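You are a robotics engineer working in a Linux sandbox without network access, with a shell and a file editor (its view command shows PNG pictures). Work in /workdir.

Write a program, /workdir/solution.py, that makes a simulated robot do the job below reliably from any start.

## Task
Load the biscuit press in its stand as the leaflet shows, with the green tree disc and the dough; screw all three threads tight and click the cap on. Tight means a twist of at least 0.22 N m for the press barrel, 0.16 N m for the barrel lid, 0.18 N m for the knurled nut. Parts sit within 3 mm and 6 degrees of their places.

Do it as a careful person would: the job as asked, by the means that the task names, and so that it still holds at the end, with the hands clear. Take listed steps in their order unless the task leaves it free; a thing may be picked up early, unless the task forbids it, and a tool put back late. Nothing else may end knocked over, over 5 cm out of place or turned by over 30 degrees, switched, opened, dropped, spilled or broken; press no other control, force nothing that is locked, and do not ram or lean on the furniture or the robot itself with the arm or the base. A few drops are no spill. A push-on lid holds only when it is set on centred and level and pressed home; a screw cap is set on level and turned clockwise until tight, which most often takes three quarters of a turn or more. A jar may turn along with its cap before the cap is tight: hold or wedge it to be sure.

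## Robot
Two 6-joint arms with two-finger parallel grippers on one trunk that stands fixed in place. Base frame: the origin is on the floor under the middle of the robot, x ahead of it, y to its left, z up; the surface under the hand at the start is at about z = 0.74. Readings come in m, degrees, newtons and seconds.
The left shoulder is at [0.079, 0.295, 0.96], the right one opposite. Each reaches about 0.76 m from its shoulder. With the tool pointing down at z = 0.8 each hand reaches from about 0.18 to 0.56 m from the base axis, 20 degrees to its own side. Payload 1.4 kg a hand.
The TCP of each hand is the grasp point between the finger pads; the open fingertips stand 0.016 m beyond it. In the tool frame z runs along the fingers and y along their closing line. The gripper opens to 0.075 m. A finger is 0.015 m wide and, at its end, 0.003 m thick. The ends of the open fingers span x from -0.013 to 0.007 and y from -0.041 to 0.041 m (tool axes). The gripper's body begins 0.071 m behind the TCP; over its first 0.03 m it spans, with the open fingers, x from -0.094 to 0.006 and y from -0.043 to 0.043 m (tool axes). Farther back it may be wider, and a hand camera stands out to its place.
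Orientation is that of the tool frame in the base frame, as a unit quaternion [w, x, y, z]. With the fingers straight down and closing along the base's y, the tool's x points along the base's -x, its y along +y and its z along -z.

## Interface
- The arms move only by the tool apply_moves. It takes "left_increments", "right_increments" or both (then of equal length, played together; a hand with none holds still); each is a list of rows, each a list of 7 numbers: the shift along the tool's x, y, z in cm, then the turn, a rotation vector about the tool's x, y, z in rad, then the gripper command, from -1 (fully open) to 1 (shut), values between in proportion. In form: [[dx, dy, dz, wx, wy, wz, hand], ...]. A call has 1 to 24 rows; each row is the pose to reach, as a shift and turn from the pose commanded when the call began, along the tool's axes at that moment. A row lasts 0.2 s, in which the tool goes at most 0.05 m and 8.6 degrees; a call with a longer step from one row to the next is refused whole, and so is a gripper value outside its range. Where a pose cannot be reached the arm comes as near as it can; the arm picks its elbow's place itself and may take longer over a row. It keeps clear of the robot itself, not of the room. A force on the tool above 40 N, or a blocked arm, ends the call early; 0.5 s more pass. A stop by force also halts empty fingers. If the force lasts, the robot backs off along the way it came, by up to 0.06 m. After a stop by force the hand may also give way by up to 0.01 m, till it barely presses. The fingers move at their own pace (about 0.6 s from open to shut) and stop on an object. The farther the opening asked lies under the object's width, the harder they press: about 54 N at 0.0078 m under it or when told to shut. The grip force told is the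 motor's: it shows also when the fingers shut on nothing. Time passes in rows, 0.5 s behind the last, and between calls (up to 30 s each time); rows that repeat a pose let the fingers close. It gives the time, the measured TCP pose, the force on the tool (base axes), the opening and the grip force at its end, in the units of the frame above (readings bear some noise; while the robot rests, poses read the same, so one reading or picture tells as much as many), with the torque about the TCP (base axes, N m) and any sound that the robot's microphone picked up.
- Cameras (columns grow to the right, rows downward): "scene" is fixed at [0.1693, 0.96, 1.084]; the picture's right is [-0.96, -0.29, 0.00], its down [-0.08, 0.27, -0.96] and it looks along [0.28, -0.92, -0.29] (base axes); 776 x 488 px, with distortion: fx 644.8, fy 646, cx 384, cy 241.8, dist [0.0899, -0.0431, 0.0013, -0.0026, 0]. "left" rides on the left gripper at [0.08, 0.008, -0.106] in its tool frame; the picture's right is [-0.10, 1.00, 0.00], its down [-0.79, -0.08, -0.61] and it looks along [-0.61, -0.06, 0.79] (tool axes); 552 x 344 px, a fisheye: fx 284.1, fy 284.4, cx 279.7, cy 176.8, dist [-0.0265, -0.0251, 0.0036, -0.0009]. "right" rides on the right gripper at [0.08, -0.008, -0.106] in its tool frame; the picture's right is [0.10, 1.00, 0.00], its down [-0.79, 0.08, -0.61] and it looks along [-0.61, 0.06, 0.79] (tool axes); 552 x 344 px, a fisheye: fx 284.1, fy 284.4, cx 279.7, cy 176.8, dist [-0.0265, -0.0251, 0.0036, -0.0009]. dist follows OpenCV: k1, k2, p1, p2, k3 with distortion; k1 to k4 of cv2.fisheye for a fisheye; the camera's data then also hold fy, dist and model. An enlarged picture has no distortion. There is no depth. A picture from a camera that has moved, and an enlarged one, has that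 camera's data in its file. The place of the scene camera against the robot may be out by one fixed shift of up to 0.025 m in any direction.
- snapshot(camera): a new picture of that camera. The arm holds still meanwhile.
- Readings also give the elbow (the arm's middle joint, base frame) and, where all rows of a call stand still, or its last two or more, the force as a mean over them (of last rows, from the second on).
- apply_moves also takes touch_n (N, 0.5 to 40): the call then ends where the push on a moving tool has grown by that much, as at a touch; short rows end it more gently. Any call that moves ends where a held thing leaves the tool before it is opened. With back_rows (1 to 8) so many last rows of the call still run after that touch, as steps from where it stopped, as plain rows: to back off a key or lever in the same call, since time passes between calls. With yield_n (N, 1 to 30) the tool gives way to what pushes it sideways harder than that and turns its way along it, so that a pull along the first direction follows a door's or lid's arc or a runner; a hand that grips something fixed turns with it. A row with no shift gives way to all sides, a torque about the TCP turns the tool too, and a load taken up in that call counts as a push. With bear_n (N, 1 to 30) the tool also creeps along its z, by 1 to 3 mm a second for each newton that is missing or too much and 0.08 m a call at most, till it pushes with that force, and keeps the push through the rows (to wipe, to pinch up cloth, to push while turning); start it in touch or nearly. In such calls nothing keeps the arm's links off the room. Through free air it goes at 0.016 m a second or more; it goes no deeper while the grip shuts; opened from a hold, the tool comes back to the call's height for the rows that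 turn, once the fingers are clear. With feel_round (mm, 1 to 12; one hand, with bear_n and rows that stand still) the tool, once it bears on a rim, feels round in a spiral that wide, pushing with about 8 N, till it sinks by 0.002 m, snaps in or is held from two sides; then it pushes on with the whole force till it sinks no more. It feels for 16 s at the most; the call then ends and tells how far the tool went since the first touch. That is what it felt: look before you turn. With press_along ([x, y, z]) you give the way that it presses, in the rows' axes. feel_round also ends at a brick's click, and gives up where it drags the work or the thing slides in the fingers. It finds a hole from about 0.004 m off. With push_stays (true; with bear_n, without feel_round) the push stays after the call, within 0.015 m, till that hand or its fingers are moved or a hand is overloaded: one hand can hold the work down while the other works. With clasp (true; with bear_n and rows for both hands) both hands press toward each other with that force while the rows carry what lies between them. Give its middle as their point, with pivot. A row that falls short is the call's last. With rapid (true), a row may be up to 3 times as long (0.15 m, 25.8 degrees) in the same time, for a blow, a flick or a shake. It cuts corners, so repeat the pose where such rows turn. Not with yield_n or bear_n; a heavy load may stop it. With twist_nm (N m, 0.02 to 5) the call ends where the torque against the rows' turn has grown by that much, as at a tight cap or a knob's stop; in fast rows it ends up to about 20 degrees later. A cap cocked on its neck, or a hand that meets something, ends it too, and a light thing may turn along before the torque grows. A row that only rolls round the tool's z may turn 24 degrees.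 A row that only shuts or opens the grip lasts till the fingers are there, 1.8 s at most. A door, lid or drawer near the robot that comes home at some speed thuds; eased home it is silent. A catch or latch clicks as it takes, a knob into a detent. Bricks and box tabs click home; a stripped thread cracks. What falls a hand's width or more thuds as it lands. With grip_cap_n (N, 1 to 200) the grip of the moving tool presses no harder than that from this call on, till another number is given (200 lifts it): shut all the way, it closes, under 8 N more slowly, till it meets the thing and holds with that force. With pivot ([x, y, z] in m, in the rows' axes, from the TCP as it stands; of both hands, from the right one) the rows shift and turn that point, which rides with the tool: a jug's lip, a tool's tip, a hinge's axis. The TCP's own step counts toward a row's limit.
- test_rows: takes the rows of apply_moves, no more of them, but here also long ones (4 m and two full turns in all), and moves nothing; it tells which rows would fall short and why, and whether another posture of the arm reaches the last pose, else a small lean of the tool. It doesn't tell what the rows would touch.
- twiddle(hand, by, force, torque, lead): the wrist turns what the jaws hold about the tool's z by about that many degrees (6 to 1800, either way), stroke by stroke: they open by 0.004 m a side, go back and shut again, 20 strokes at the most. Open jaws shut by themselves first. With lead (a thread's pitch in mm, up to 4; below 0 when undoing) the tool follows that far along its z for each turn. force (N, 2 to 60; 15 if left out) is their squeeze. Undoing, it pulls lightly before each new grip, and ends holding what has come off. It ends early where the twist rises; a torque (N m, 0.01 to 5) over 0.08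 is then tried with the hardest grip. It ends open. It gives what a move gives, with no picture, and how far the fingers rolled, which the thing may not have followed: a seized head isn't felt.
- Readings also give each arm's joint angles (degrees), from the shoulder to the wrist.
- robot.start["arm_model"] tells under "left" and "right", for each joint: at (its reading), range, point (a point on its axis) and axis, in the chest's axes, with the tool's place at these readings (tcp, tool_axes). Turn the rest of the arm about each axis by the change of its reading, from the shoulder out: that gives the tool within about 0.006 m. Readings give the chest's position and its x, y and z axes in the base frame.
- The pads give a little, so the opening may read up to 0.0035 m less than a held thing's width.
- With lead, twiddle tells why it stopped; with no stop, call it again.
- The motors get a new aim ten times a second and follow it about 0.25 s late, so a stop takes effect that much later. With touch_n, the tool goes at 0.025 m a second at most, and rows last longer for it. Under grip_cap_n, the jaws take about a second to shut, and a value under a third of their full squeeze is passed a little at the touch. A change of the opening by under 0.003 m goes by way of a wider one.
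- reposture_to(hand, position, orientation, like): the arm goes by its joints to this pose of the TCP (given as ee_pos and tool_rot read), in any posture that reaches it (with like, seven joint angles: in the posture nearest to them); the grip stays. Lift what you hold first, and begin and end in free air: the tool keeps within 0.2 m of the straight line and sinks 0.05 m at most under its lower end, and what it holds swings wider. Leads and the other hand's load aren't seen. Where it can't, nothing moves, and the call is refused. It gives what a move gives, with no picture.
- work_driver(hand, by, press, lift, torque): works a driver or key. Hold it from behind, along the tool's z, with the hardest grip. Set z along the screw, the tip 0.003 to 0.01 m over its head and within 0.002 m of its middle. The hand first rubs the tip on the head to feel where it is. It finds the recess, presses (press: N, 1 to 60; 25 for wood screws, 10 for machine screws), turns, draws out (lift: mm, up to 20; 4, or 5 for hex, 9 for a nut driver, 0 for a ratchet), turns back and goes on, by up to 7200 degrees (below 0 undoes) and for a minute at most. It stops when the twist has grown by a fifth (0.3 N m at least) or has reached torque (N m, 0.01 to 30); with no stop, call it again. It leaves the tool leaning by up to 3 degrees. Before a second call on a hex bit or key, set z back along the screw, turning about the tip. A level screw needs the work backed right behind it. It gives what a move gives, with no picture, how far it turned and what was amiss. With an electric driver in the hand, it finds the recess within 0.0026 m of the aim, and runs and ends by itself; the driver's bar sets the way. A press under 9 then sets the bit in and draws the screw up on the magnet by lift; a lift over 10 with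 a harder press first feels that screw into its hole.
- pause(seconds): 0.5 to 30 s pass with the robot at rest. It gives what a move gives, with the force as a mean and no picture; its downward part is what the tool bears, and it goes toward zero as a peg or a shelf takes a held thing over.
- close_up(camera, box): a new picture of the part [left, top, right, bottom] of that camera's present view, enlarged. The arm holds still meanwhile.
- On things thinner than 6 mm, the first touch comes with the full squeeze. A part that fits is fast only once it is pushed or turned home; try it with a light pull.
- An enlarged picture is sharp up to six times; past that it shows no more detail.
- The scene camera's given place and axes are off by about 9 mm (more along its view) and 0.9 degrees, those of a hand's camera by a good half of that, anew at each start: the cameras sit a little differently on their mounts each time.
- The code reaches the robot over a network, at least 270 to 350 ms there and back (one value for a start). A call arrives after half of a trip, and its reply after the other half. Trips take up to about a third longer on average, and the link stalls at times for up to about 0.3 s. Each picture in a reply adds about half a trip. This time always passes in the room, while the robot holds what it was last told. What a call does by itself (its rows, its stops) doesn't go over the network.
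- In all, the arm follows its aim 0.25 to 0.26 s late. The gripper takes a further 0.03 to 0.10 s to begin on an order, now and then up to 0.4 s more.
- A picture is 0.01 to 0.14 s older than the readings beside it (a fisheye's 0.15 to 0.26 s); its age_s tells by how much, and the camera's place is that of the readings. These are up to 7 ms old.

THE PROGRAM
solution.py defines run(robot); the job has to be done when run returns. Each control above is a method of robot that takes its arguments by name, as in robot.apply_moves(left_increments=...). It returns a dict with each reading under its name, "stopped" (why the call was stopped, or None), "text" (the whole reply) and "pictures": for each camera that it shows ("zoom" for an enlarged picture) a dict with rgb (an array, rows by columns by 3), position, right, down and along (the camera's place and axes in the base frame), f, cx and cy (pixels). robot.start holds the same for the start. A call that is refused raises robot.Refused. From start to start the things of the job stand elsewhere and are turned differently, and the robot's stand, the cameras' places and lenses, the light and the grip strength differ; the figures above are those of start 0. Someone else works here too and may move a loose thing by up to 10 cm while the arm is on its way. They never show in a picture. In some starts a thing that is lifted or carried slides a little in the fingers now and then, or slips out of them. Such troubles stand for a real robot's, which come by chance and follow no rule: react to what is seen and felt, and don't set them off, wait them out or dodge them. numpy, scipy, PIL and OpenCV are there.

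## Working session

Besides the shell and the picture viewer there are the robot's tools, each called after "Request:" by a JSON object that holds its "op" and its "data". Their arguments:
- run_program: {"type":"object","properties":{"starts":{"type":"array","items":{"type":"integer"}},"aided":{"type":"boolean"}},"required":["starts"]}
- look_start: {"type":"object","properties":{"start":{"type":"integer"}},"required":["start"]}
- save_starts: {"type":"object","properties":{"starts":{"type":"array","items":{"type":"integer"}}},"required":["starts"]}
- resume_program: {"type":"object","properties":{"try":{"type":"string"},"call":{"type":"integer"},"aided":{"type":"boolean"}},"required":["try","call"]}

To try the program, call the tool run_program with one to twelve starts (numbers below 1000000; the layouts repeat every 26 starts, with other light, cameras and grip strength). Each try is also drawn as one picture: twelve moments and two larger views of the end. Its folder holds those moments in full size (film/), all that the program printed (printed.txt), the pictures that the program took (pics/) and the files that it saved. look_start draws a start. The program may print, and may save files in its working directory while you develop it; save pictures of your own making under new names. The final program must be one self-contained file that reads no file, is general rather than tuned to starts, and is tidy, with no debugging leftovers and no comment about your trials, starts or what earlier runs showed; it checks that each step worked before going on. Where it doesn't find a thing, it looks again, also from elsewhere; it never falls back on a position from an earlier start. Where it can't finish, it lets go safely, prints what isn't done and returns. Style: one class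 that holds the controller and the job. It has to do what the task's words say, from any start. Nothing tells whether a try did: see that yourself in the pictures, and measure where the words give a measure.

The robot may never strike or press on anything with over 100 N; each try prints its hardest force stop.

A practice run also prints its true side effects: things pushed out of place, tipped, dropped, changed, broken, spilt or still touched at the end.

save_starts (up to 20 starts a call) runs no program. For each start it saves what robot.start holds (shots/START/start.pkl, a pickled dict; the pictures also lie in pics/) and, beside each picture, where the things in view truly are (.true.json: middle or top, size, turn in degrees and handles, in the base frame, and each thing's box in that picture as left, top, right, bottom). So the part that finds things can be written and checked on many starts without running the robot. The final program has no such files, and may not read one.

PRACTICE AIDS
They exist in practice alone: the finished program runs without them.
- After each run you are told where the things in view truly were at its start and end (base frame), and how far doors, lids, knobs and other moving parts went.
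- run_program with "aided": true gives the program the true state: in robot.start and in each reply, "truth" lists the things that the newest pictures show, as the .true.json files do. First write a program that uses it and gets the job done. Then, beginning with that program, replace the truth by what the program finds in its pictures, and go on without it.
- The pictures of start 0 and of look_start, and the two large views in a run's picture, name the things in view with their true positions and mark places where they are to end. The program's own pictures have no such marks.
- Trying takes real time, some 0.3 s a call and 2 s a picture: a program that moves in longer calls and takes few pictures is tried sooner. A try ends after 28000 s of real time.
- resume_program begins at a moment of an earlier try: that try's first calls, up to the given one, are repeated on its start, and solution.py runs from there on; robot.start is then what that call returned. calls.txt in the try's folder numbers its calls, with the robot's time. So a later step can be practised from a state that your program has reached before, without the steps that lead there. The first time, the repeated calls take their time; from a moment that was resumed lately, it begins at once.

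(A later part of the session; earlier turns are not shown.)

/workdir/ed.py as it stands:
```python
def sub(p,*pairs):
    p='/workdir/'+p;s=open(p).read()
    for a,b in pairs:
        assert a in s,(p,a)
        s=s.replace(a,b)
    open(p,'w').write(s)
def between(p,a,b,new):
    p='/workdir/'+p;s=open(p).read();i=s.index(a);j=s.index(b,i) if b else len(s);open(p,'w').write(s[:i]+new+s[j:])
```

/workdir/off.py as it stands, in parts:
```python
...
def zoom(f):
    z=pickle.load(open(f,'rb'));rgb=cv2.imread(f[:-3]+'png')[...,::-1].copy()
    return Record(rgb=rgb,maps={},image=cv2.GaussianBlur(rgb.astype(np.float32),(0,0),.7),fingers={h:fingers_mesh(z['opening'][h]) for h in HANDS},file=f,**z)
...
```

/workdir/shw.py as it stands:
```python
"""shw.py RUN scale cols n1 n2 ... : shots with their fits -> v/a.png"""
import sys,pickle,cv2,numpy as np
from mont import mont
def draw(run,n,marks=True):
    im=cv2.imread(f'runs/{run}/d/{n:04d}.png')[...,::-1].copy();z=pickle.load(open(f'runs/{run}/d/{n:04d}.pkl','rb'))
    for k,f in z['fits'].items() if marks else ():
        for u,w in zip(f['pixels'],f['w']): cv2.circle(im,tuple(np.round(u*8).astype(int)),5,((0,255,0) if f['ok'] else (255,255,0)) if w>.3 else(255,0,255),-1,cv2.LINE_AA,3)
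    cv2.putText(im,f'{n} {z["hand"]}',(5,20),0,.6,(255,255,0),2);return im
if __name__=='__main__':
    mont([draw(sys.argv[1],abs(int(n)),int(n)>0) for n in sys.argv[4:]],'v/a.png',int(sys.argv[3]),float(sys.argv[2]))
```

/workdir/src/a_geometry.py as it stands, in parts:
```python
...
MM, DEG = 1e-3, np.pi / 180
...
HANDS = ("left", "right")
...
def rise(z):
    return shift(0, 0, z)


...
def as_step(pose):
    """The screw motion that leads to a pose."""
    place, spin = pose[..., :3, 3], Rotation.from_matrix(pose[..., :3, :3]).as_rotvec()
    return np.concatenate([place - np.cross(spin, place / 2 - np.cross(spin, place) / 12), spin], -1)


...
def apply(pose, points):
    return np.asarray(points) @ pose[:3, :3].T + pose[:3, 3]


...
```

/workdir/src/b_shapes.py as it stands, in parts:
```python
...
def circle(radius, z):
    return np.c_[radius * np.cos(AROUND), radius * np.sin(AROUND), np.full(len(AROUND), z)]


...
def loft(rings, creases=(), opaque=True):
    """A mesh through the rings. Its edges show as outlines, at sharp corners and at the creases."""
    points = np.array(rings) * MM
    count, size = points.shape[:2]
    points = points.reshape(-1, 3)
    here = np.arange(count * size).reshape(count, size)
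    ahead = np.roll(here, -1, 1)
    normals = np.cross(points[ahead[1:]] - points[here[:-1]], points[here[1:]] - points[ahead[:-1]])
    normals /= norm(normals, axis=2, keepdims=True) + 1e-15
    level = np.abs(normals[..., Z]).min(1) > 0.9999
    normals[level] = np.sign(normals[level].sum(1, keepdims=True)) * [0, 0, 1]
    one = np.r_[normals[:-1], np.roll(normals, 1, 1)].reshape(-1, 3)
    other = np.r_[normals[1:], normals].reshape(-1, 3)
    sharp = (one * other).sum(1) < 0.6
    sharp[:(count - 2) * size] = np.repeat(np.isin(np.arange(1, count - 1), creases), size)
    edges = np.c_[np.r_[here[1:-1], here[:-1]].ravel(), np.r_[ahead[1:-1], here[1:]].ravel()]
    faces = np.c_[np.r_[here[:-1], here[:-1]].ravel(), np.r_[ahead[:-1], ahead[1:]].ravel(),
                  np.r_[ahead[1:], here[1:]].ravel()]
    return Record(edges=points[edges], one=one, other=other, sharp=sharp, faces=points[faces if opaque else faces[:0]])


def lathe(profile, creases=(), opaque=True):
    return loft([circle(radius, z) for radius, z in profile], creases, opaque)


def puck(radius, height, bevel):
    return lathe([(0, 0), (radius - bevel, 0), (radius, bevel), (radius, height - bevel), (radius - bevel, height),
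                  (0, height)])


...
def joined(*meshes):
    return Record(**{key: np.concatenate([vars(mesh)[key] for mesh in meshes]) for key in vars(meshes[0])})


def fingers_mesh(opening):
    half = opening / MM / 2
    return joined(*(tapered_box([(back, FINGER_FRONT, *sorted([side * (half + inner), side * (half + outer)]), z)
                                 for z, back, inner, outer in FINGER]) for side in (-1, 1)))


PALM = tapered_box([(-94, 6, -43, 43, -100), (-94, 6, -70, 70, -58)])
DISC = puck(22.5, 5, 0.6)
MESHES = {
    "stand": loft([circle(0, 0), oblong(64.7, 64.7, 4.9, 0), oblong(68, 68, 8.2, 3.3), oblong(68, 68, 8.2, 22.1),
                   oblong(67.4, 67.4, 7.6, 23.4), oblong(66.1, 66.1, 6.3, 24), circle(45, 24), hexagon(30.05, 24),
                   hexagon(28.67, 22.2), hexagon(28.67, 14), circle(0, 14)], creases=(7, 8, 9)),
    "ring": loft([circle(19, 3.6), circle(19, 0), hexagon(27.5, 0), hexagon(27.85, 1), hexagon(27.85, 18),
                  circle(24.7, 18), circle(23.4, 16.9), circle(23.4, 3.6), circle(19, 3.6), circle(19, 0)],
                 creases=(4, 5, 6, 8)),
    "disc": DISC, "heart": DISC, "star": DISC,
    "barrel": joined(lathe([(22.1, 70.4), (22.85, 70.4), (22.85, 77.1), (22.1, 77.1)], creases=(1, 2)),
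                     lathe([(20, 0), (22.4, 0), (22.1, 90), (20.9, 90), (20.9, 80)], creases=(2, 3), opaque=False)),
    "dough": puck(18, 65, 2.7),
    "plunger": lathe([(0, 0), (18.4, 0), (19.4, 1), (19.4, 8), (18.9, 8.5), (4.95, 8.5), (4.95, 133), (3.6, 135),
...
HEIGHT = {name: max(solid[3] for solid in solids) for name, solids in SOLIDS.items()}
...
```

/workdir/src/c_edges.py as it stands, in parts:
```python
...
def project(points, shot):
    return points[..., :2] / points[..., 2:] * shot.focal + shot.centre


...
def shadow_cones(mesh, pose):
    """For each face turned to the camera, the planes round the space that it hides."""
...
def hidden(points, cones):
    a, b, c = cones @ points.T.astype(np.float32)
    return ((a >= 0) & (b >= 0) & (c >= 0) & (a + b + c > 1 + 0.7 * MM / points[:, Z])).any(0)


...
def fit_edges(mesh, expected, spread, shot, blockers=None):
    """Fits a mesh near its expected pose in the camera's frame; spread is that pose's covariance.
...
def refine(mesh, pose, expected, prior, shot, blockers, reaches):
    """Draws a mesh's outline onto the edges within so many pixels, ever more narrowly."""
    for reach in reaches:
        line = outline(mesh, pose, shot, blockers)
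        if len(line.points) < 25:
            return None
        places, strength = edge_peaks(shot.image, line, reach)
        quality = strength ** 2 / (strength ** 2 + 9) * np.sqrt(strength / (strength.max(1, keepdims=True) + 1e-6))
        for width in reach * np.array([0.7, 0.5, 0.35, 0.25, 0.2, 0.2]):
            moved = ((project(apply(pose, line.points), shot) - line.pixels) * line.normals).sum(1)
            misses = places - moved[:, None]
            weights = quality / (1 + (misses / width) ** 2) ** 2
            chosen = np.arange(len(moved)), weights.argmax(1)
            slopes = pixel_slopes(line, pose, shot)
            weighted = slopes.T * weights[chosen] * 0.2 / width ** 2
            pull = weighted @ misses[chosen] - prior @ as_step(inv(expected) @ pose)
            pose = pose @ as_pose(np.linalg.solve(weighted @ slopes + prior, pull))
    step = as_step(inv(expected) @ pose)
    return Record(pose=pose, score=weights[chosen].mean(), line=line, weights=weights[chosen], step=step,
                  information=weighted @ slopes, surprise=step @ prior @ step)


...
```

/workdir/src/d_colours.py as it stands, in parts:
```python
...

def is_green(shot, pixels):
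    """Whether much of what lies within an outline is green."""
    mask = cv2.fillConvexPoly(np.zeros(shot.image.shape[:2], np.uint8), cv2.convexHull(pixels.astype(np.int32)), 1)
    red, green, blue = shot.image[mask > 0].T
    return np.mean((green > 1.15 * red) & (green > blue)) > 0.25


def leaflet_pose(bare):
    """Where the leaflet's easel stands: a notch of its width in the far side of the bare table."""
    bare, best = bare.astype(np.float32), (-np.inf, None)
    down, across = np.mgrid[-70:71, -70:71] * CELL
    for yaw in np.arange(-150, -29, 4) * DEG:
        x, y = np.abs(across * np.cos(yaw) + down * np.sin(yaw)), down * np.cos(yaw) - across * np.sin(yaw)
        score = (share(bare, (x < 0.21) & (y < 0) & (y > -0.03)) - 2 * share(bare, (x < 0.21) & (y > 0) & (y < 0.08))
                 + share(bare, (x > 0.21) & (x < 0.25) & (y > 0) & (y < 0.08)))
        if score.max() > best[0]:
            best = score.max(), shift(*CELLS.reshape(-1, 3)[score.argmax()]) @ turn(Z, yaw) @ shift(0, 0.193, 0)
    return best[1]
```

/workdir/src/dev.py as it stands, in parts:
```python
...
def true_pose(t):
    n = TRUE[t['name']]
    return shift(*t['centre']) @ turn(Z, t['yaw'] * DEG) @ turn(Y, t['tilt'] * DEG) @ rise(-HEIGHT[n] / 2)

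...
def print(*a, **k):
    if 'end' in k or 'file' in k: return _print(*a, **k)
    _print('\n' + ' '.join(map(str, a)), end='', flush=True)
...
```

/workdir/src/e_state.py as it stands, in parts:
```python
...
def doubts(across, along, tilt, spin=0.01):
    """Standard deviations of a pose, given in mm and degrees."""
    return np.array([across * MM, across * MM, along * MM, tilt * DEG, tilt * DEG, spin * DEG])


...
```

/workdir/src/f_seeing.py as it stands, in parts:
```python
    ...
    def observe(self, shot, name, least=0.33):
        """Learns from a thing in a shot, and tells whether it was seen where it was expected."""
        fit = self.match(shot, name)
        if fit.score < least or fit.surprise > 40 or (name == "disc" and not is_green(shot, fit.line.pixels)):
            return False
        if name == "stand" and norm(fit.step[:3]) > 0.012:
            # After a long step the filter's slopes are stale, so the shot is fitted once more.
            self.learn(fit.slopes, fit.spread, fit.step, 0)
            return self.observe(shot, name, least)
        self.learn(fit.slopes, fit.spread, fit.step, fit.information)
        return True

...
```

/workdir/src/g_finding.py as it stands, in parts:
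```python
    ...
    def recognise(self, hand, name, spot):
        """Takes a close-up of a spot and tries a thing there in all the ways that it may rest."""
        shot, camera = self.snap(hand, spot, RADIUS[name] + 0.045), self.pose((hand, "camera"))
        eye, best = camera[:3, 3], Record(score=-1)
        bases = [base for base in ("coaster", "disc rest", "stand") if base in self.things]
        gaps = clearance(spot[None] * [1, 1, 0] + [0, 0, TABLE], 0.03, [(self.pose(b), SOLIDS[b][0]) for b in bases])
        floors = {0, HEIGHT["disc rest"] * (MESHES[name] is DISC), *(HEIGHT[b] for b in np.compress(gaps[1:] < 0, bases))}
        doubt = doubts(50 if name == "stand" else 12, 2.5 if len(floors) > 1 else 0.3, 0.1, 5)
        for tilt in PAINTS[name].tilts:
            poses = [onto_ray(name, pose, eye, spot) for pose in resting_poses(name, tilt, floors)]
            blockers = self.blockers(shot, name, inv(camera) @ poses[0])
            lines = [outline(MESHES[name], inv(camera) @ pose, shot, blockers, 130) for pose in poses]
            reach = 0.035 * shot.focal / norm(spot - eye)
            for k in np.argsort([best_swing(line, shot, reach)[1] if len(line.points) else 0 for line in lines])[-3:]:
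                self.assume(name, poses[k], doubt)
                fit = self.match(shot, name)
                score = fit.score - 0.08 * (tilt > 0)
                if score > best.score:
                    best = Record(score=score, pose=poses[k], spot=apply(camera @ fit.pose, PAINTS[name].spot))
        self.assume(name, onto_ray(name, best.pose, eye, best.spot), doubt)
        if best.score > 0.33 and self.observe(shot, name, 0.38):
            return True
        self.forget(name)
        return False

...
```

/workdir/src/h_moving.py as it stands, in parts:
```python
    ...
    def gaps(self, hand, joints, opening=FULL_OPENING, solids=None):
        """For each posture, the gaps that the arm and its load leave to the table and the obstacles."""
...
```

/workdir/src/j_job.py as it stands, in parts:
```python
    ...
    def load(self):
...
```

View /workdir/v/a.png

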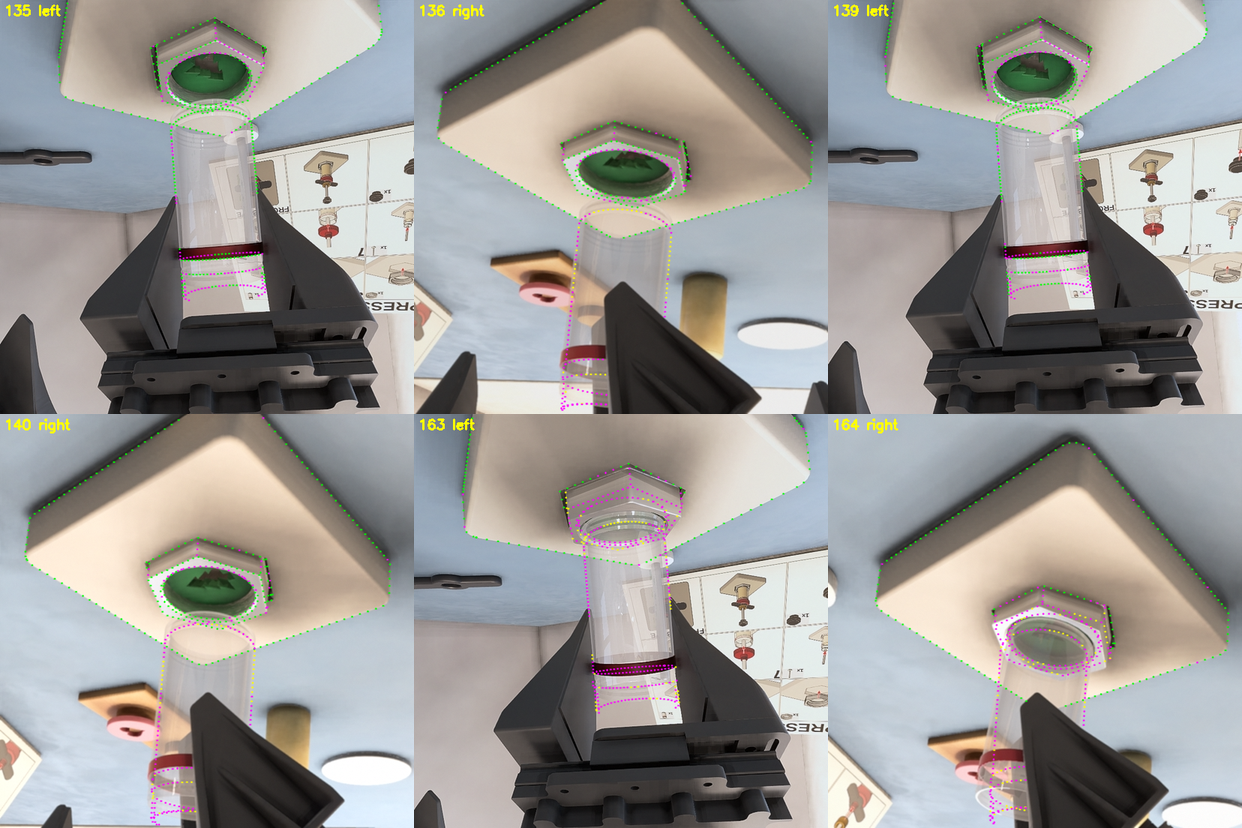

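```bash
cd /workdir && cat off.py && cat > c55.py <<'E'
import glob,pickle,sys
from off import *
rows=[]
for run in sorted(glob.glob('runs/04[4-7]_*')):
    for f in sorted(glob.glob(run+'/d/0*.pkl')):
        z=pickle.load(open(f,'rb'))
        if 'barrel' not in z['fits'] or 'barrel' not in z['truth'] or 'stand' not in z['poses']: continue
        F=z['fits']['barrel']
        if not F['ok']: continue
        im=cv2.GaussianBlur(cv2.imread(f[:-3]+'png')[...,::-1].astype(np.float32),(0,0),.7)
        shot=Record(image=im,focal=z['focal'],centre=z['centre'])
        eye=inv(z['camera'])
        cones=np.concatenate([shadow_cones(m,eye@z['poses'][h]) for h in HANDS for m in (PALM,fingers_mesh(z['opening'][h]))]+[shadow_cones(MESHES[n],eye@p) for n,p in z['poses'].items() if n in MESHES and n!='barrel'],1)
        pts=np.r_[circle(22.85,72.3),circle(22.85,75.2)]*MM
        to=inv(F['pose'])[:3,3]-pts
        front=(to*pts)[:,:2].sum(1)/norm(to[:,:2],axis=1)/.02285>.3
        P=apply(F['pose'],pts[front]);P=P[~hidden(P,cones)];u=project(P,shot).round().astype(int);u=u[((u>=0)&(u<552)).all(1)]
        c=im[u[:,1],u[:,0]]
        T=true_pose(z['truth']['barrel']);S=true_pose(z['truth']['stand'])
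        est=z['camera']@F['pose'];dz=(apply(est,[0,0,.045])-z['poses']['stand'][:3,3]-np.array(z['truth']['barrel']['centre'])+S[:3,3])*1e3
        r=c[:,0]/(c[:,1]+3) if len(c) else np.array([0.])
        rows.append((run[5:],f[-8:-4],z['hand'][0],str(z['parent'].get('barrel')),F['score'],len(c),*np.percentile(r,[20,50,80]),dz[2],np.median(c[:,0]) if len(c) else 0))
pickle.dump(rows,open('/tmp/c55.pkl','wb'))
a=np.array([r[4:] for r in rows]);print(len(a));print(np.percentile(a,[1,5,25,50,75,95],axis=0))
for r in rows:
    if r[7]<1.45 or abs(r[9])>3.5: print(*r[:4],np.round(r[4:],2))
E
export OMP_NUM_THREADS=1 OPENBLAS_NUM_THREADS=1; time python3 c55.py | awk 'NR<9 || (!/start163 0[12].. l left/ || ++k%4==0)' | head -70
```

```text
"""offline helpers: loads the program's code and saved shots"""
import glob,pickle,sys,time
exec(compile(''.join(open(f).read() for f in sorted(glob.glob('/workdir/src/[a-z]_*.py')))+open('/workdir/src/dev.py').read().split('class Spy')[0],'prog','exec'))
SURVEYS=sorted(glob.glob('/workdir/runs/02[345]_start*'),key=lambda r:int(r[-2:]))
def blank(cls=None):
    s=pickle.load(open('/workdir/shots/0/start.pkl','rb'))
    return (cls or PressLoader)(Record(start=s,pause=lambda **k:s,snapshot=lambda **k:s))
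def wides(run):
    for f in sorted(glob.glob(run+'/d/w*.pkl')):
        z=pickle.load(open(f,'rb'));z['rgb']=cv2.imread(f[:-3]+'png')[...,::-1].copy();z['file']=f;yield z
def truth(run): return pickle.load(open(run+'/truth.pkl','rb'))
def zoom(f):
    z=pickle.load(open(f,'rb'));rgb=cv2.imread(f[:-3]+'png')[...,::-1].copy()
    return Record(rgb=rgb,maps={},image=cv2.GaussianBlur(rgb.astype(np.float32),(0,0),.7),fingers={h:fingers_mesh(z['opening'][h]) for h in HANDS},file=f,**z)
def loader(run,cls=None):
    d=blank(cls)
    for z in wides(run):
        h=z['hand'];d.arms[h].lens=dict(z['lens'],rgb=z['rgb']);d.arms[h].mount=d.value[h,'camera']=inv(frames(h,z['joints'][h])[6])@d.read_camera(z['lens'])
    for h in HANDS: d.arms[h].joints=PARKED
    return d
np.set_printoptions(suppress=True, linewidth=220, precision=2)
def state(run,tag,cls=None):
    d=blank(cls);vars(d).update(pickle.load(open('/workdir/runs/%s/state_%s.pkl'%(run,tag),'rb'))[1]);return d
def why(d,n,h,final=False,top=4):
    names=['table']+[m for m in d.things if m!=n for s in SOLIDS[m]]+['plate','trunk','shl','shr','own','spare']
    g=d.grips(n,final)[0].reshape(-1,4,4);q=d.joints_for(h,d.pose(n)@g);G=d.gaps(h,q,PARTS[n].opening,d.solids([n]));room=joint_room(q)/DEG
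    for i in np.argsort(-np.minimum(room,G.min(1)*1e3*4))[:top]:
        print(n,h,'pitch %.0f'%(180-lean(g[i])/DEG),((g[i]@PAD)[:3,3]*1e3).round(),(q[i]/DEG).round(),'room %.0f'%room[i],[(names[j],round(float(G[i,j])*1e3,1)) for j in np.argsort(G[i])[:2]])
499
[[  0.33   0.     0.     0.     0.    -1.11   0.  ]
 [  0.34   4.     1.04   1.05   1.05  -0.51  38.32]
 [  0.39  23.     2.16   2.5    2.81   0.02  96.48]
 [  0.43  34.     2.5    2.81   3.18   0.4  119.16]
 [  0.49  36.     2.72   3.1    3.41   0.7  150.27]
 [  0.59  38.     3.01   3.31   3.72   1.64 178.28]]
044_start116 0250 r stand [0.47 0.   0.   0.   0.   0.18 0.  ]
044_start128 0327 l stand [ 0.49  0.    0.    0.    0.   -0.11  0.  ]
046_start129 0166 l stand [  0.36   2.     1.08   1.19   1.31  -0.26 107.36]
046_start129 0177 l stand [  0.37   2.     1.29   1.41   1.52  -0.17 113.29]
046_start129 0188 l stand [  0.44   2.     1.22   1.28   1.33  -0.16 116.82]
046_start87 0273 r stand [0.61 0.   0.   0.   0.   0.17 0.  ]
047_start156 0183 l stand [0.5  0.   0.   0.   0.   0.67 0.  ]
047_start156 0194 l stand [0.51 0.   0.   0.   0.   0.59 0.  ]
047_start156 0205 l stand [0.5  0.   0.   0.   0.   0.64 0.  ]
047_start156 0280 l stand [ 0.49  0.    0.    0.    0.   -0.09  0.  ]
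047_start159 0320 r stand [ 0.66  0.    0.    0.    0.   -0.13  0.  ]
047_start159 0326 r stand [ 0.45  0.    0.    0.    0.   -0.37  0.  ]
047_start159 0335 r stand [ 0.6   0.    0.    0.    0.   -0.05  0.  ]
047_start161 0301 r stand [0.71 0.   0.   0.   0.   0.15 0.  ]
047_start162 0135 l left [  0.44  34.     1.01   1.02   1.03   6.46 203.51]
047_start162 0139 l left [  0.43  34.     1.01   1.02   1.03   6.47 208.81]
047_start162 0145 l left [  0.46  34.     1.01   1.02   1.03   7.31 215.69]
047_start162 0151 l left [  0.44  34.     1.01   1.02   1.03   7.29 213.62]
047_start162 0157 l left [  0.44  34.     1.01   1.02   1.03   7.26 191.81]
047_start162 0167 l left [  0.37  34.     1.01   1.02   1.03   7.43 195.83]
047_start163 0160 l left [  0.43  34.     1.04   1.05   1.05   6.57 215.09]
047_start163 0395 r stand [ 0.53  0.    0.    0.    0.   -0.03  0.  ]
047_start164 0282 l stand [0.51 0.   0.   0.   0.   0.28 0.  ]
047_start167 0205 l stand [ 0.53  0.    0.    0.    0.   -1.26  0.  ]
047_start167 0216 l stand [0.61 0.   0.   0.   0.   0.01 0.  ]
047_start167 0227 l stand [0.66 0.   0.   0.   0.   0.07 0.  ]
real	0m9.131s
user	0m7.010s
sys	0m0.633s
```

```bash
cd /workdir && cat ed.py && cat > /tmp/e.py <<'E'
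from ed import *
sub('src/b_shapes.py',
('''    return Record(edges=points[edges], one=one, other=other, sharp=sharp, faces=points[faces if opaque else faces[:0]])
''','''    return Record(edges=points[edges], one=one, other=other, sharp=sharp, faces=points[faces if opaque else faces[:0]],
                  tint=[])
'''),
('''def fingers_mesh(''','''def tinted(mesh, tint, credit):
    """A mesh whose faces have a colour: these weighted sums of its red, green and blue are positive. Where
    the colour shows, a fit's score is multiplied by the credit."""
    return Record(**{**vars(mesh), "tint": tint, "credit": credit})


def fingers_mesh('''),
('''    "disc": DISC, "heart": DISC, "star": DISC,
    "barrel": joined(lathe([(22.1, 70.4), (22.85, 70.4), (22.85, 77.1), (22.1, 77.1)], creases=(1, 2)),
                     lathe([(20, 0), (22.4, 0), (22.1, 90), (20.9, 90), (20.9, 80)], creases=(2, 3), opaque=False)),
''','''    "disc": tinted(DISC, [(-1.15, 1, 0), (0, 1, -1)], 1), "heart": DISC, "star": DISC,
    "barrel": tinted(joined(BAND, TUBE), [(1, -1.6, 0)], 1.35),
'''),
('''DISC = puck(22.5, 5, 0.6)
''','''DISC = puck(22.5, 5, 0.6)
BAND = lathe([(22.1, 70.4), (22.85, 70.4), (22.85, 77.1), (22.1, 77.1)], creases=(1, 2))
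TUBE = lathe([(20, 0), (22.4, 0), (22.1, 90), (20.9, 90), (20.9, 80)], creases=(2, 3), opaque=False)
'''))
sub('src/c_edges.py',
('''    step = as_step(inv(expected) @ pose)
    return Record(pose=pose, score=weights[chosen].mean(), line=line, weights=weights[chosen], step=step,
                  information=weighted @ slopes, surprise=step @ prior @ step)
''','''    step, score = as_step(inv(expected) @ pose), weights[chosen].mean()
    if len(mesh.tint):
        score *= colour_credit(mesh, pose, shot, blockers)
    return Record(pose=pose, score=score, line=line, weights=weights[chosen], step=step,
                  information=weighted @ slopes, surprise=step @ prior @ step)


def colour_credit(mesh, pose, shot, blockers):
    """A factor for a fit's score: 0 where the mesh's faces lack their colour, 1 where they are hidden."""
    corners = apply(pose, mesh.faces)
    middles, areas = corners.mean(1), np.maximum(-np.linalg.det(corners), 0)
    pixels = project(middles, shot).round().astype(int)
    seen = ((pixels >= 0) & (pixels < shot.image.shape[1::-1])).all(1) & ~hidden(middles, blockers)
    coloured = (shot.image[pixels[seen, Y], pixels[seen, X]] @ np.transpose(mesh.tint) > 0).all(1)
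    shares = areas[seen] / areas.sum()
    return min((2 * shares @ coloured + 0.05) / (shares.sum() + 0.05), mesh.credit)
'''))
between('src/d_colours.py','def is_green(','def leaflet_pose(','')
sub('src/f_seeing.py',(''' or (name == "disc" and not is_green(shot, fit.line.pixels)):''',':'))
sub('src/g_finding.py',('''        floors = {0, HEIGHT["disc rest"] * (MESHES[name] is DISC), *(HEIGHT[b] for b in np.compress(gaps[1:] < 0, bases))}
''','''        bases = [*np.compress(gaps[1:] < 0, bases)] + ["disc rest"] * (name in ("disc", "heart", "star"))
        floors = {0, *(HEIGHT[base] for base in bases)}
'''))
E
PYTHONPATH=. python3 /tmp/e.py; grep -n -B3 -A3 "def leaflet_pose" src/d_colours.py
cat > c56.py <<'E'
import glob,pickle,sys
from off import *
name=sys.argv[1];rows=[];rng=np.random.default_rng(1)
for run in sorted(glob.glob('runs/04[4-7]_*')):
    for f in sorted(glob.glob(run+'/d/0*.pkl')):
        z=pickle.load(open(f,'rb'))
        if name not in z['fits'] or name not in z['truth'] or 'stand' not in z['poses'] or name not in z['poses']: continue
        F=z['fits'][name];shot=zoom(f);eye=inv(z['camera'])
        cones=np.concatenate([shadow_cones(m,eye@z['poses'][h]) for h in HANDS for m in (PALM,fingers_mesh(z['opening'][h]))]+[shadow_cones(MESHES[n],eye@p) for n,p in z['poses'].items() if n in MESHES and n!=name],1)
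        err=lambda P:(apply(z['camera']@P,[0,0,HEIGHT[name]/2])-z['poses']['stand'][:3,3]-np.array(z['truth'][name]['centre'])+true_pose(z['truth']['stand'])[:3,3])*1e3
        c=colour_credit(MESHES[name],F['pose'],shot,cones);e=err(F['pose']);new=(0,0)
        if name=='barrel' and z['parent'].get(name) in HANDS and norm(e)<10:
            P=eye@rise(-e[2]*MM+rng.normal(0,.003))@z['camera']@F['pose']
            g=fit_edges(MESHES[name],P,np.diag(doubts(2,3,2.5)**2),shot,cones);new=(g.score,err(g.pose)[2])
        rows.append((run[5:],f[-8:-4],z['hand'][0],str(z['parent'].get(name)),F['ok'],F['score'],c,e[2],norm(e[:2]),*new))
pickle.dump(rows,open('/tmp/c56_%s.pkl'%name,'wb'))
a=np.array([r[4:] for r in rows]);ok=a[:,0]>0
print(len(a),'credit of ok',np.percentile(a[ok,2],[0,1,3,5,10,25,50]),'now lost',(ok&(a[:,1]*a[:,2]<.33)).sum(),'now won',(~ok&(a[:,1]*a[:,2]>.33)).sum(),'of',(~ok).sum())
for r in rows:
    if (r[4]!=(r[5]*r[6]>.33)) and (r[4] or abs(r[7])>2 or r[8]>4) or (r[9]>.33 and abs(r[10])>2): print(*r[:5],np.round(r[5:],2))
h=a[:,5]>0
if h.any(): print('refit',h.sum(),np.percentile(a[h,5],[0,5,10,25,50]),np.percentile(np.abs(a[h,6]),[50,90,99]))
E
export OMP_NUM_THREADS=1 OPENBLAS_NUM_THREADS=1; python3 c56.py barrel > /tmp/b.txt & python3 c56.py disc | head -30; wait; head -40 /tmp/b.txt
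```

```text
def sub(p,*pairs):
    p='/workdir/'+p;s=open(p).read()
    for a,b in pairs:
        assert a in s,(p,a)
        s=s.replace(a,b)
    open(p,'w').write(s)
def between(p,a,b,new):
    p='/workdir/'+p;s=open(p).read();i=s.index(a);j=s.index(b,i) if b else len(s);open(p,'w').write(s[:i]+new+s[j:])
104-    return shift(*eye + (spot - eye) * (mark - eye)[Z] / (spot - eye)[Z] - mark) @ pose
105-
106-
107:def leaflet_pose(bare):
108-    """Where the leaflet's easel stands: a notch of its width in the far side of the bare table."""
109-    bare, best = bare.astype(np.float32), (-np.inf, None)
110-    down, across = np.mgrid[-70:71, -70:71] * CELL
476 credit of ok [0.7  0.84 0.91 1.   1.   1.   1.  ] now lost 0 now won 4 of 185
047_start168 0144 l None False [0.67 0.63 3.65 4.02 0.   0.  ]
047_start168 0171 l None False [0.58 0.77 4.94 3.18 0.   0.  ]
651 credit of ok [0.07 0.07 0.26 0.62 1.03 1.35 1.35] now lost 28 now won 49 of 152
044_start116 0250 r stand True [0.47 0.27 0.18 0.46 0.   0.  ]
044_start128 0327 l stand True [ 0.49  0.26 -0.11  0.24  0.    0.  ]
046_start129 0188 l stand True [ 0.44  0.73 -0.16  0.58  0.    0.  ]
046_start87 0273 r stand True [0.61 0.24 0.17 0.52 0.   0.  ]
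047_start156 0280 l stand True [ 0.49  0.23 -0.09  0.19  0.    0.  ]
047_start156 0292 l stand True [ 0.44  0.68 -0.09  0.14  0.    0.  ]
047_start159 0320 r stand True [ 0.66  0.45 -0.13  0.36  0.    0.  ]
047_start159 0326 r stand True [ 0.45  0.41 -0.37  0.4   0.    0.  ]
047_start159 0335 r stand True [ 0.6   0.35 -0.05  0.29  0.    0.  ]
047_start161 0037 l None True [0.4  0.81 2.48 1.44 0.   0.  ]
047_start161 0167 l None True [0.38 0.54 1.96 4.51 0.   0.  ]
047_start161 0200 l stand True [0.37 0.6  0.82 1.89 0.   0.  ]
047_start161 0301 r stand True [0.71 0.25 0.15 0.66 0.   0.  ]
047_start161 0316 r stand True [0.62 0.41 0.37 0.84 0.   0.  ]
047_start162 0135 l left True [0.44 0.07 6.46 3.35 0.58 0.85]
047_start162 0139 l left True [ 0.43  0.07  6.47  3.54  0.61 -0.26]
047_start162 0145 l left True [0.46 0.07 7.31 2.43 0.62 0.33]
047_start162 0151 l left True [ 0.44  0.07  7.29  2.23  0.54 -0.04]
047_start162 0157 l left True [0.44 0.07 7.26 3.   0.49 0.16]
047_start162 0167 l left True [0.37 0.09 7.43 2.6  0.61 0.45]
047_start163 0144 l left True [0.39 0.07 6.81 2.83 0.57 1.02]
047_start163 0148 l left True [0.38 0.07 6.9  2.73 0.51 1.13]
047_start163 0154 l left True [ 0.44  0.07  6.47  2.25  0.56 -0.61]
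047_start163 0160 l left True [ 0.43  0.07  6.57  1.68  0.52 -0.31]
047_start163 0166 l left True [ 0.43  0.07  6.37  1.29  0.54 -0.55]
047_start163 0171 l left True [0.43 0.07 7.21 1.74 0.53 0.41]
047_start163 0182 r left False [ 0.21  0.5   1.1   3.24  0.34 -3.54]
047_start163 0229 l left True [0.37 1.35 2.09 2.5  0.51 2.03]
047_start163 0395 r stand True [ 0.53  0.44 -0.03  0.37  0.    0.  ]
047_start164 0282 l stand True [0.51 0.26 0.28 0.62 0.   0.  ]
refit 150 [0.05 0.19 0.38 0.5  0.56] [0.49 1.61 3.82]
```

```bash
cd /workdir && sed -i 's/np.maximum(-np.linalg.det(corners), 0)$/np.maximum(-np.linalg.det(corners), 0) ** 2/; s/middles, areas = /middles, sizes = /; s/shares = areas\[seen\] \/ areas.sum()/shares = sizes[seen] \/ sizes.sum()/' src/c_edges.py; export OMP_NUM_THREADS=1 OPENBLAS_NUM_THREADS=1; python3 c56.py barrel > /tmp/b.txt & python3 c56.py disc | head -30; wait; grep -v 'start16[23] 01.. l left' /tmp/b.txt; sed -n '/checkpoint barrel /,/checkpoint barrel_held/p' runs/047_start159/log.txt | grep -v 'head pan' | cut -c1-150 | tr '\n' ' ' | tr -s ' '; echo; sed -n '/checkpoint dough /,/checkpoint dough_held/p' runs/047_start167/log.txt | cut -c1-150 | tr '\n' ' '| tr -s ' '
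```

```text
476 credit of ok [0.56 0.81 0.89 0.95 1.   1.   1.  ] now lost 0 now won 4 of 185
047_start168 0144 l None False [0.67 0.57 3.65 4.02 0.   0.  ]
047_start168 0171 l None False [0.58 0.66 4.94 3.18 0.   0.  ]
651 credit of ok [0.05 0.05 0.65 0.85 1.18 1.35 1.35] now lost 17 now won 49 of 152
044_start116 0250 r stand True [0.47 0.66 0.18 0.46 0.   0.  ]
047_start156 0280 l stand True [ 0.49  0.64 -0.09  0.19  0.    0.  ]
047_start161 0167 l None True [0.38 0.75 1.96 4.51 0.   0.  ]
047_start161 0200 l stand True [0.37 0.73 0.82 1.89 0.   0.  ]
047_start163 0182 r left False [ 0.21  0.72  1.1   3.24  0.34 -3.54]
047_start163 0229 l left True [0.37 1.35 2.09 2.5  0.51 2.03]
047_start164 0282 l stand True [0.51 0.64 0.28 0.62 0.   0.  ]
refit 150 [0.06 0.24 0.38 0.5  0.56] [0.49 1.54 3.39]
== checkpoint barrel call 142 time 262.2 real 278 #145l barrel 0.48/2/2.3 #146 wide left PICK barrel left cost 0.0 pitch 50 at [633.8 20.22 739.97] tilt 0 #148l MISS-barrel 0.28/2/2.2 Trying again: the barrel is not where it was. #151 wide left barrel #152l MISS-barrel 0.37/0/0.9 #155 wide left barrel #156l MISS-cap 0.02/0/0.3 #157l MISS-plunger 0.11/2/3.1 #160l plunger 0.65/1/2.0 #165 wide right barrel cap #166r dough 0.78/0/0.9 #174 wide left barrel cap #175l MISS-barrel 0.35/0/1.3 #178 wide left barrel cap #179l cap 0.51/1/4.6 #180l MISS-barrel 0.38/0/0.4 #185 wide right barrel #186r dough 0.80/0/0.7 #188r MISS-barrel 0.35/0/1.8 #190 wide right barrel #191r barrel 0.39/0/1.8 #194l barrel 0.46/1/1.9 #195 wide left PICK barrel left cost 0.0 pitch 50 at [635.76 18.82 739.95] tilt 0 #197l barrel 0.34/0/0.5 #200l barrel 0.34/1/0.8 width 0.0446 57.7 == checkpoint barrel_held call 205 time 412.1 real 425 
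== checkpoint dough call 246 time 485.6 real 511 #249l dough 0.91/0/0.2 #250 wide left #251l #254 wide right bar #257 wide right bar #260 wide left bar #263 wide right bar #265 wide right bar #271 wide left bar #275 wide right bar #276r bar 0.47/0/0.8 #279l dough 0.92/2/1.1 #280 wide left #281l #284 wide right bar #286r bar 0.44/0/0.7 #289l dough 0.91/2/1.2 #290 wide left #291l #294 wide right bar #299 wide left bar #305 wide right bar #310 wide left bar #314 wide left bar #315l MISS-bar 0.35/3/0.2 #319 wide left bar #321 wide left bar #322l star 0.86/1/1.2 #323l dough 0.83/0/1.3 #328 wide right bar #333 wide left bar #334l star 0.87/0/0.4 #336 wide left bar #337l MISS-bar 0.33/0/0.1 #342 wide right bar #342 retook 2 sway [ 1.2 0.3 1.5 -0.2 -0. -0.1] #349 wide left bar #353 wide right bar #354r bar 0.63/1/3.3 #357l dough 0.91/0/0.6 #358 wide left PICK dough left cost 0.5 pitch 45 at [425.57 223.63 739.94] tilt 0 #360l dough 0.91/0/0.2 #363l dough 0.87/1/0.4 s2.1 width 0.0279 6.9 == checkpoint dough_held call 367 time 774.8 real 748 
```

```bash
cd /workdir && cat mont.py | head -20; R=runs/047_start167/d; python3 mont.py v/a.png 3 0.8 $R/w0250.png $R/0251.png $R/w0254.png $R/w0257.png $R/w0263.png $R/w0265.png
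```

```text
import sys
from PIL import Image
def mont(files,out,cols=2,scale=1.0):
    ims=[Image.open(f).convert('RGB') if isinstance(f,str) else Image.fromarray(f) for f in files]
    if scale!=1: ims=[i.resize((int(i.width*scale),int(i.height*scale)),Image.LANCZOS) for i in ims]
    w=max(i.width for i in ims);h=max(i.height for i in ims)
    rows=(len(ims)+cols-1)//cols
    M=Image.new('RGB',(w*cols,h*rows))
    for k,i in enumerate(ims): M.paste(i,((k%cols)*w,(k//cols)*h))
    M.save(out)
if __name__=='__main__':
    mont(sys.argv[4:],sys.argv[1],int(sys.argv[2]),float(sys.argv[3]))
```

View /workdir/v/a.png

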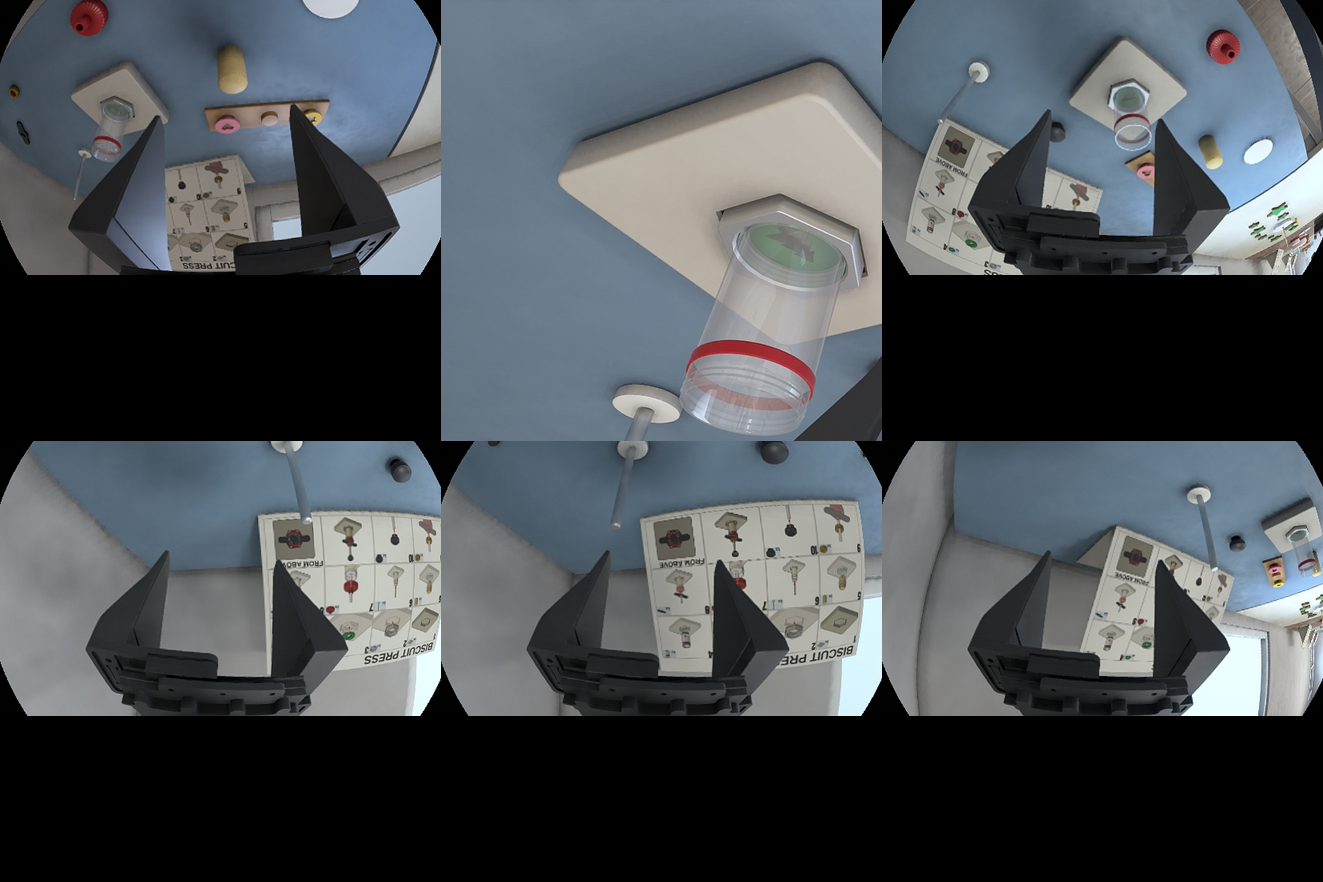

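```bash
cd /workdir && grep -n ' bar [0-9]\|MISS-bar' runs/047_start167/log.txt | head -8 | cut -c1-100; python3 - <<'E'
import pickle,glob,numpy as np
last=None
for f in sorted(glob.glob('runs/047_start167/d/0*.pkl'))[:130]:
    z=pickle.load(open(f,'rb'))
    if 'bar' in z['fits']: print(f[-8:-4],z['poses']['bar'][:3,3].round(3),z['fits']['bar']['score'],z['truth']['bar']['centre'])
E
python3 shw.py 047_start167 0.6 4 $(grep -o '#[0-9]*[lr] bar ' runs/047_start167/log.txt | head -4 | tr -dc '0-9\n')
```

```text
33:   #64r bar 0.65/0/0.7
35:   #67r bar 0.49/0/2.0
40:   #73r bar 0.49/1/0.5
47:   #87r bar 0.49/0/1.0
98:   #182l stand 0.50/2/0.4 ring 0.51/2/0.3 MISS-barrel 0.33/1/0.7 s1.2
145:   #276r bar 0.47/0/0.8
150:   #286r bar 0.44/0/0.7
159:   #315l MISS-bar 0.35/3/0.2
0064 [ 0.446 -0.04   0.74 ] 0.6536803255361564 [0.405, -0.352, 0.744]
0067 [ 0.446 -0.04   0.74 ] 0.4868287287462769 [0.405, -0.352, 0.744]
0073 [ 0.446 -0.04   0.74 ] 0.4874545218487105 [0.405, -0.352, 0.744]
0087 [ 0.446 -0.04   0.74 ] 0.4869128640639931 [0.405, -0.352, 0.744]
0251 [ 0.446 -0.041  0.74 ] 0 [0.405, -0.352, 0.744]
0276 [ 0.432 -0.036  0.74 ] 0.4742416848554339 [0.405, -0.352, 0.744]
0281 [ 0.432 -0.036  0.74 ] 0 [0.405, -0.352, 0.744]
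0286 [ 0.429 -0.043  0.74 ] 0.4401662367341888 [0.405, -0.352, 0.744]
0291 [ 0.429 -0.043  0.74 ] 0 [0.405, -0.352, 0.744]
0315 [0.195 0.623 0.74 ] 0.35043295848532036 [0.405, -0.352, 0.744]
0337 [0.271 0.641 0.74 ] 0.33479963864478723 [0.405, -0.352, 0.744]
0354 [ 0.408 -0.35   0.74 ] 0.6289340470716426 [0.405, -0.352, 0.744]
0528 [ 0.407 -0.352  0.74 ] 0.6390172696360046 [0.405, -0.352, 0.744]
0531 [ 0.407 -0.353  0.74 ] 0.5163974610952461 [0.405, -0.352, 0.744]
0534 [ 0.407 -0.353  0.74 ] 0.46827136498313104 [0.405, -0.352, 0.744]
0541 [0.445 0.021 0.987] 0.6518116750941239 [0.443, 0.019, 0.991]
0542 [0.444 0.021 0.987] 0.4849243168636055 [0.443, 0.02, 0.991]
```

View /workdir/v/a.png

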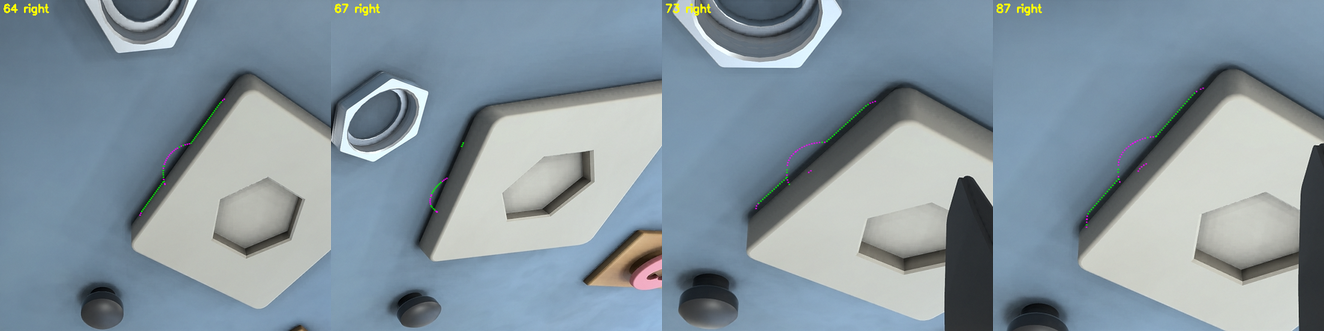

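```bash
cd /workdir && sed -n '/checkpoint disc_held/,$p' runs/047_start168/log.txt | cut -c1-200 | head -24; python3 shw.py 047_start168 0.75 3 -124 128 129 -133 -134 -144 2>&1 | tail -1; ls runs/047_start168/d | grep png | sed -n '45,70p' | tr '\n' ' '
```

```text
== checkpoint disc_held call 112 time 203.8 real 230
   #115l stand 0.86/1/0.6 ring 0.67/0/0.1 disc 0.96/1/0.3
   #116r stand 0.77/1/1.0 ring 0.68/1/0.3 disc 0.94/0/0.3
   #117 apply_moves stopped in row 10 (left hand): the held thing left the tool; the commanded pose is now the measured one 
Trying again: the disc slipped out of the fingers.
   #123l stand 0.81/6/4.5 ring 0.42/0/1.5
   #124r stand 0.41/2/4.0 MISS-ring 0.15/0/0.1 MISS-disc 0.15/0/0.9
   #127l stand 0.92/3/1.9 ring 0.51/2/0.9 disc 0.64/9/9.4
   #128r stand 0.84/1/0.8 ring 0.46/1/1.8 disc 0.55/0/1.2
   #131l stand 0.91/5/1.6 ring 0.51/1/0.3 disc 0.74/5/9.6
   #132r stand 0.85/1/0.4 ring 0.45/1/1.8 disc 0.52/0/0.5
>> disc foot [-0.6 -1.4 26.8] lean 3.2 yaw 0.1 stand [527.   45.9] 35.3 TRUE [ 0.   3.  23.5] -9.0 27 [0.527, 0.046] 35.0
DOES NOT SIT
   #135l disc 0.66/3/3.9
   #136 wide left
PICK disc left cost 4.9 pitch 35 at [527.04  44.84 767.1 ] tilt 2 
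   #138l disc 0.70/1/1.1
   #141l disc 0.69/0/0.8 s1.8
   #144l MISS-disc 0.67/0/0.4
Trying again: the fingers missed the disc.
   #150l stand 0.84/1/1.8 ring 0.43/0/0.7
   #151r stand 0.45/3/2.9 MISS-ring 0.16/0/0.8 MISS-disc 0.15/0/0.5
   #154l stand 0.93/1/0.7 ring 0.54/1/0.2 disc 0.60/8/9.0
   #155r stand 0.83/2/0.6 ring 0.50/1/1.3 disc 0.57/0/1.2
TypeError: 'NoneType' object is not subscriptable
0123.png 0124.png 0127.png 0128.png 0131.png 0132.png 0135.png 0138.png 0141.png 0144.png 0150.png 0151.png 0154.png 0155.png 0158.png 0159.png 0162.png 0165.png 0168.png 0171.png 0177.png 0178.png 0181.png 0182.png 0185.png 0186.png 
```

```bash
cd /workdir && python3 shw.py 047_start168 0.6 4 -127 -128 131 -141
```

```text
(no output)
```

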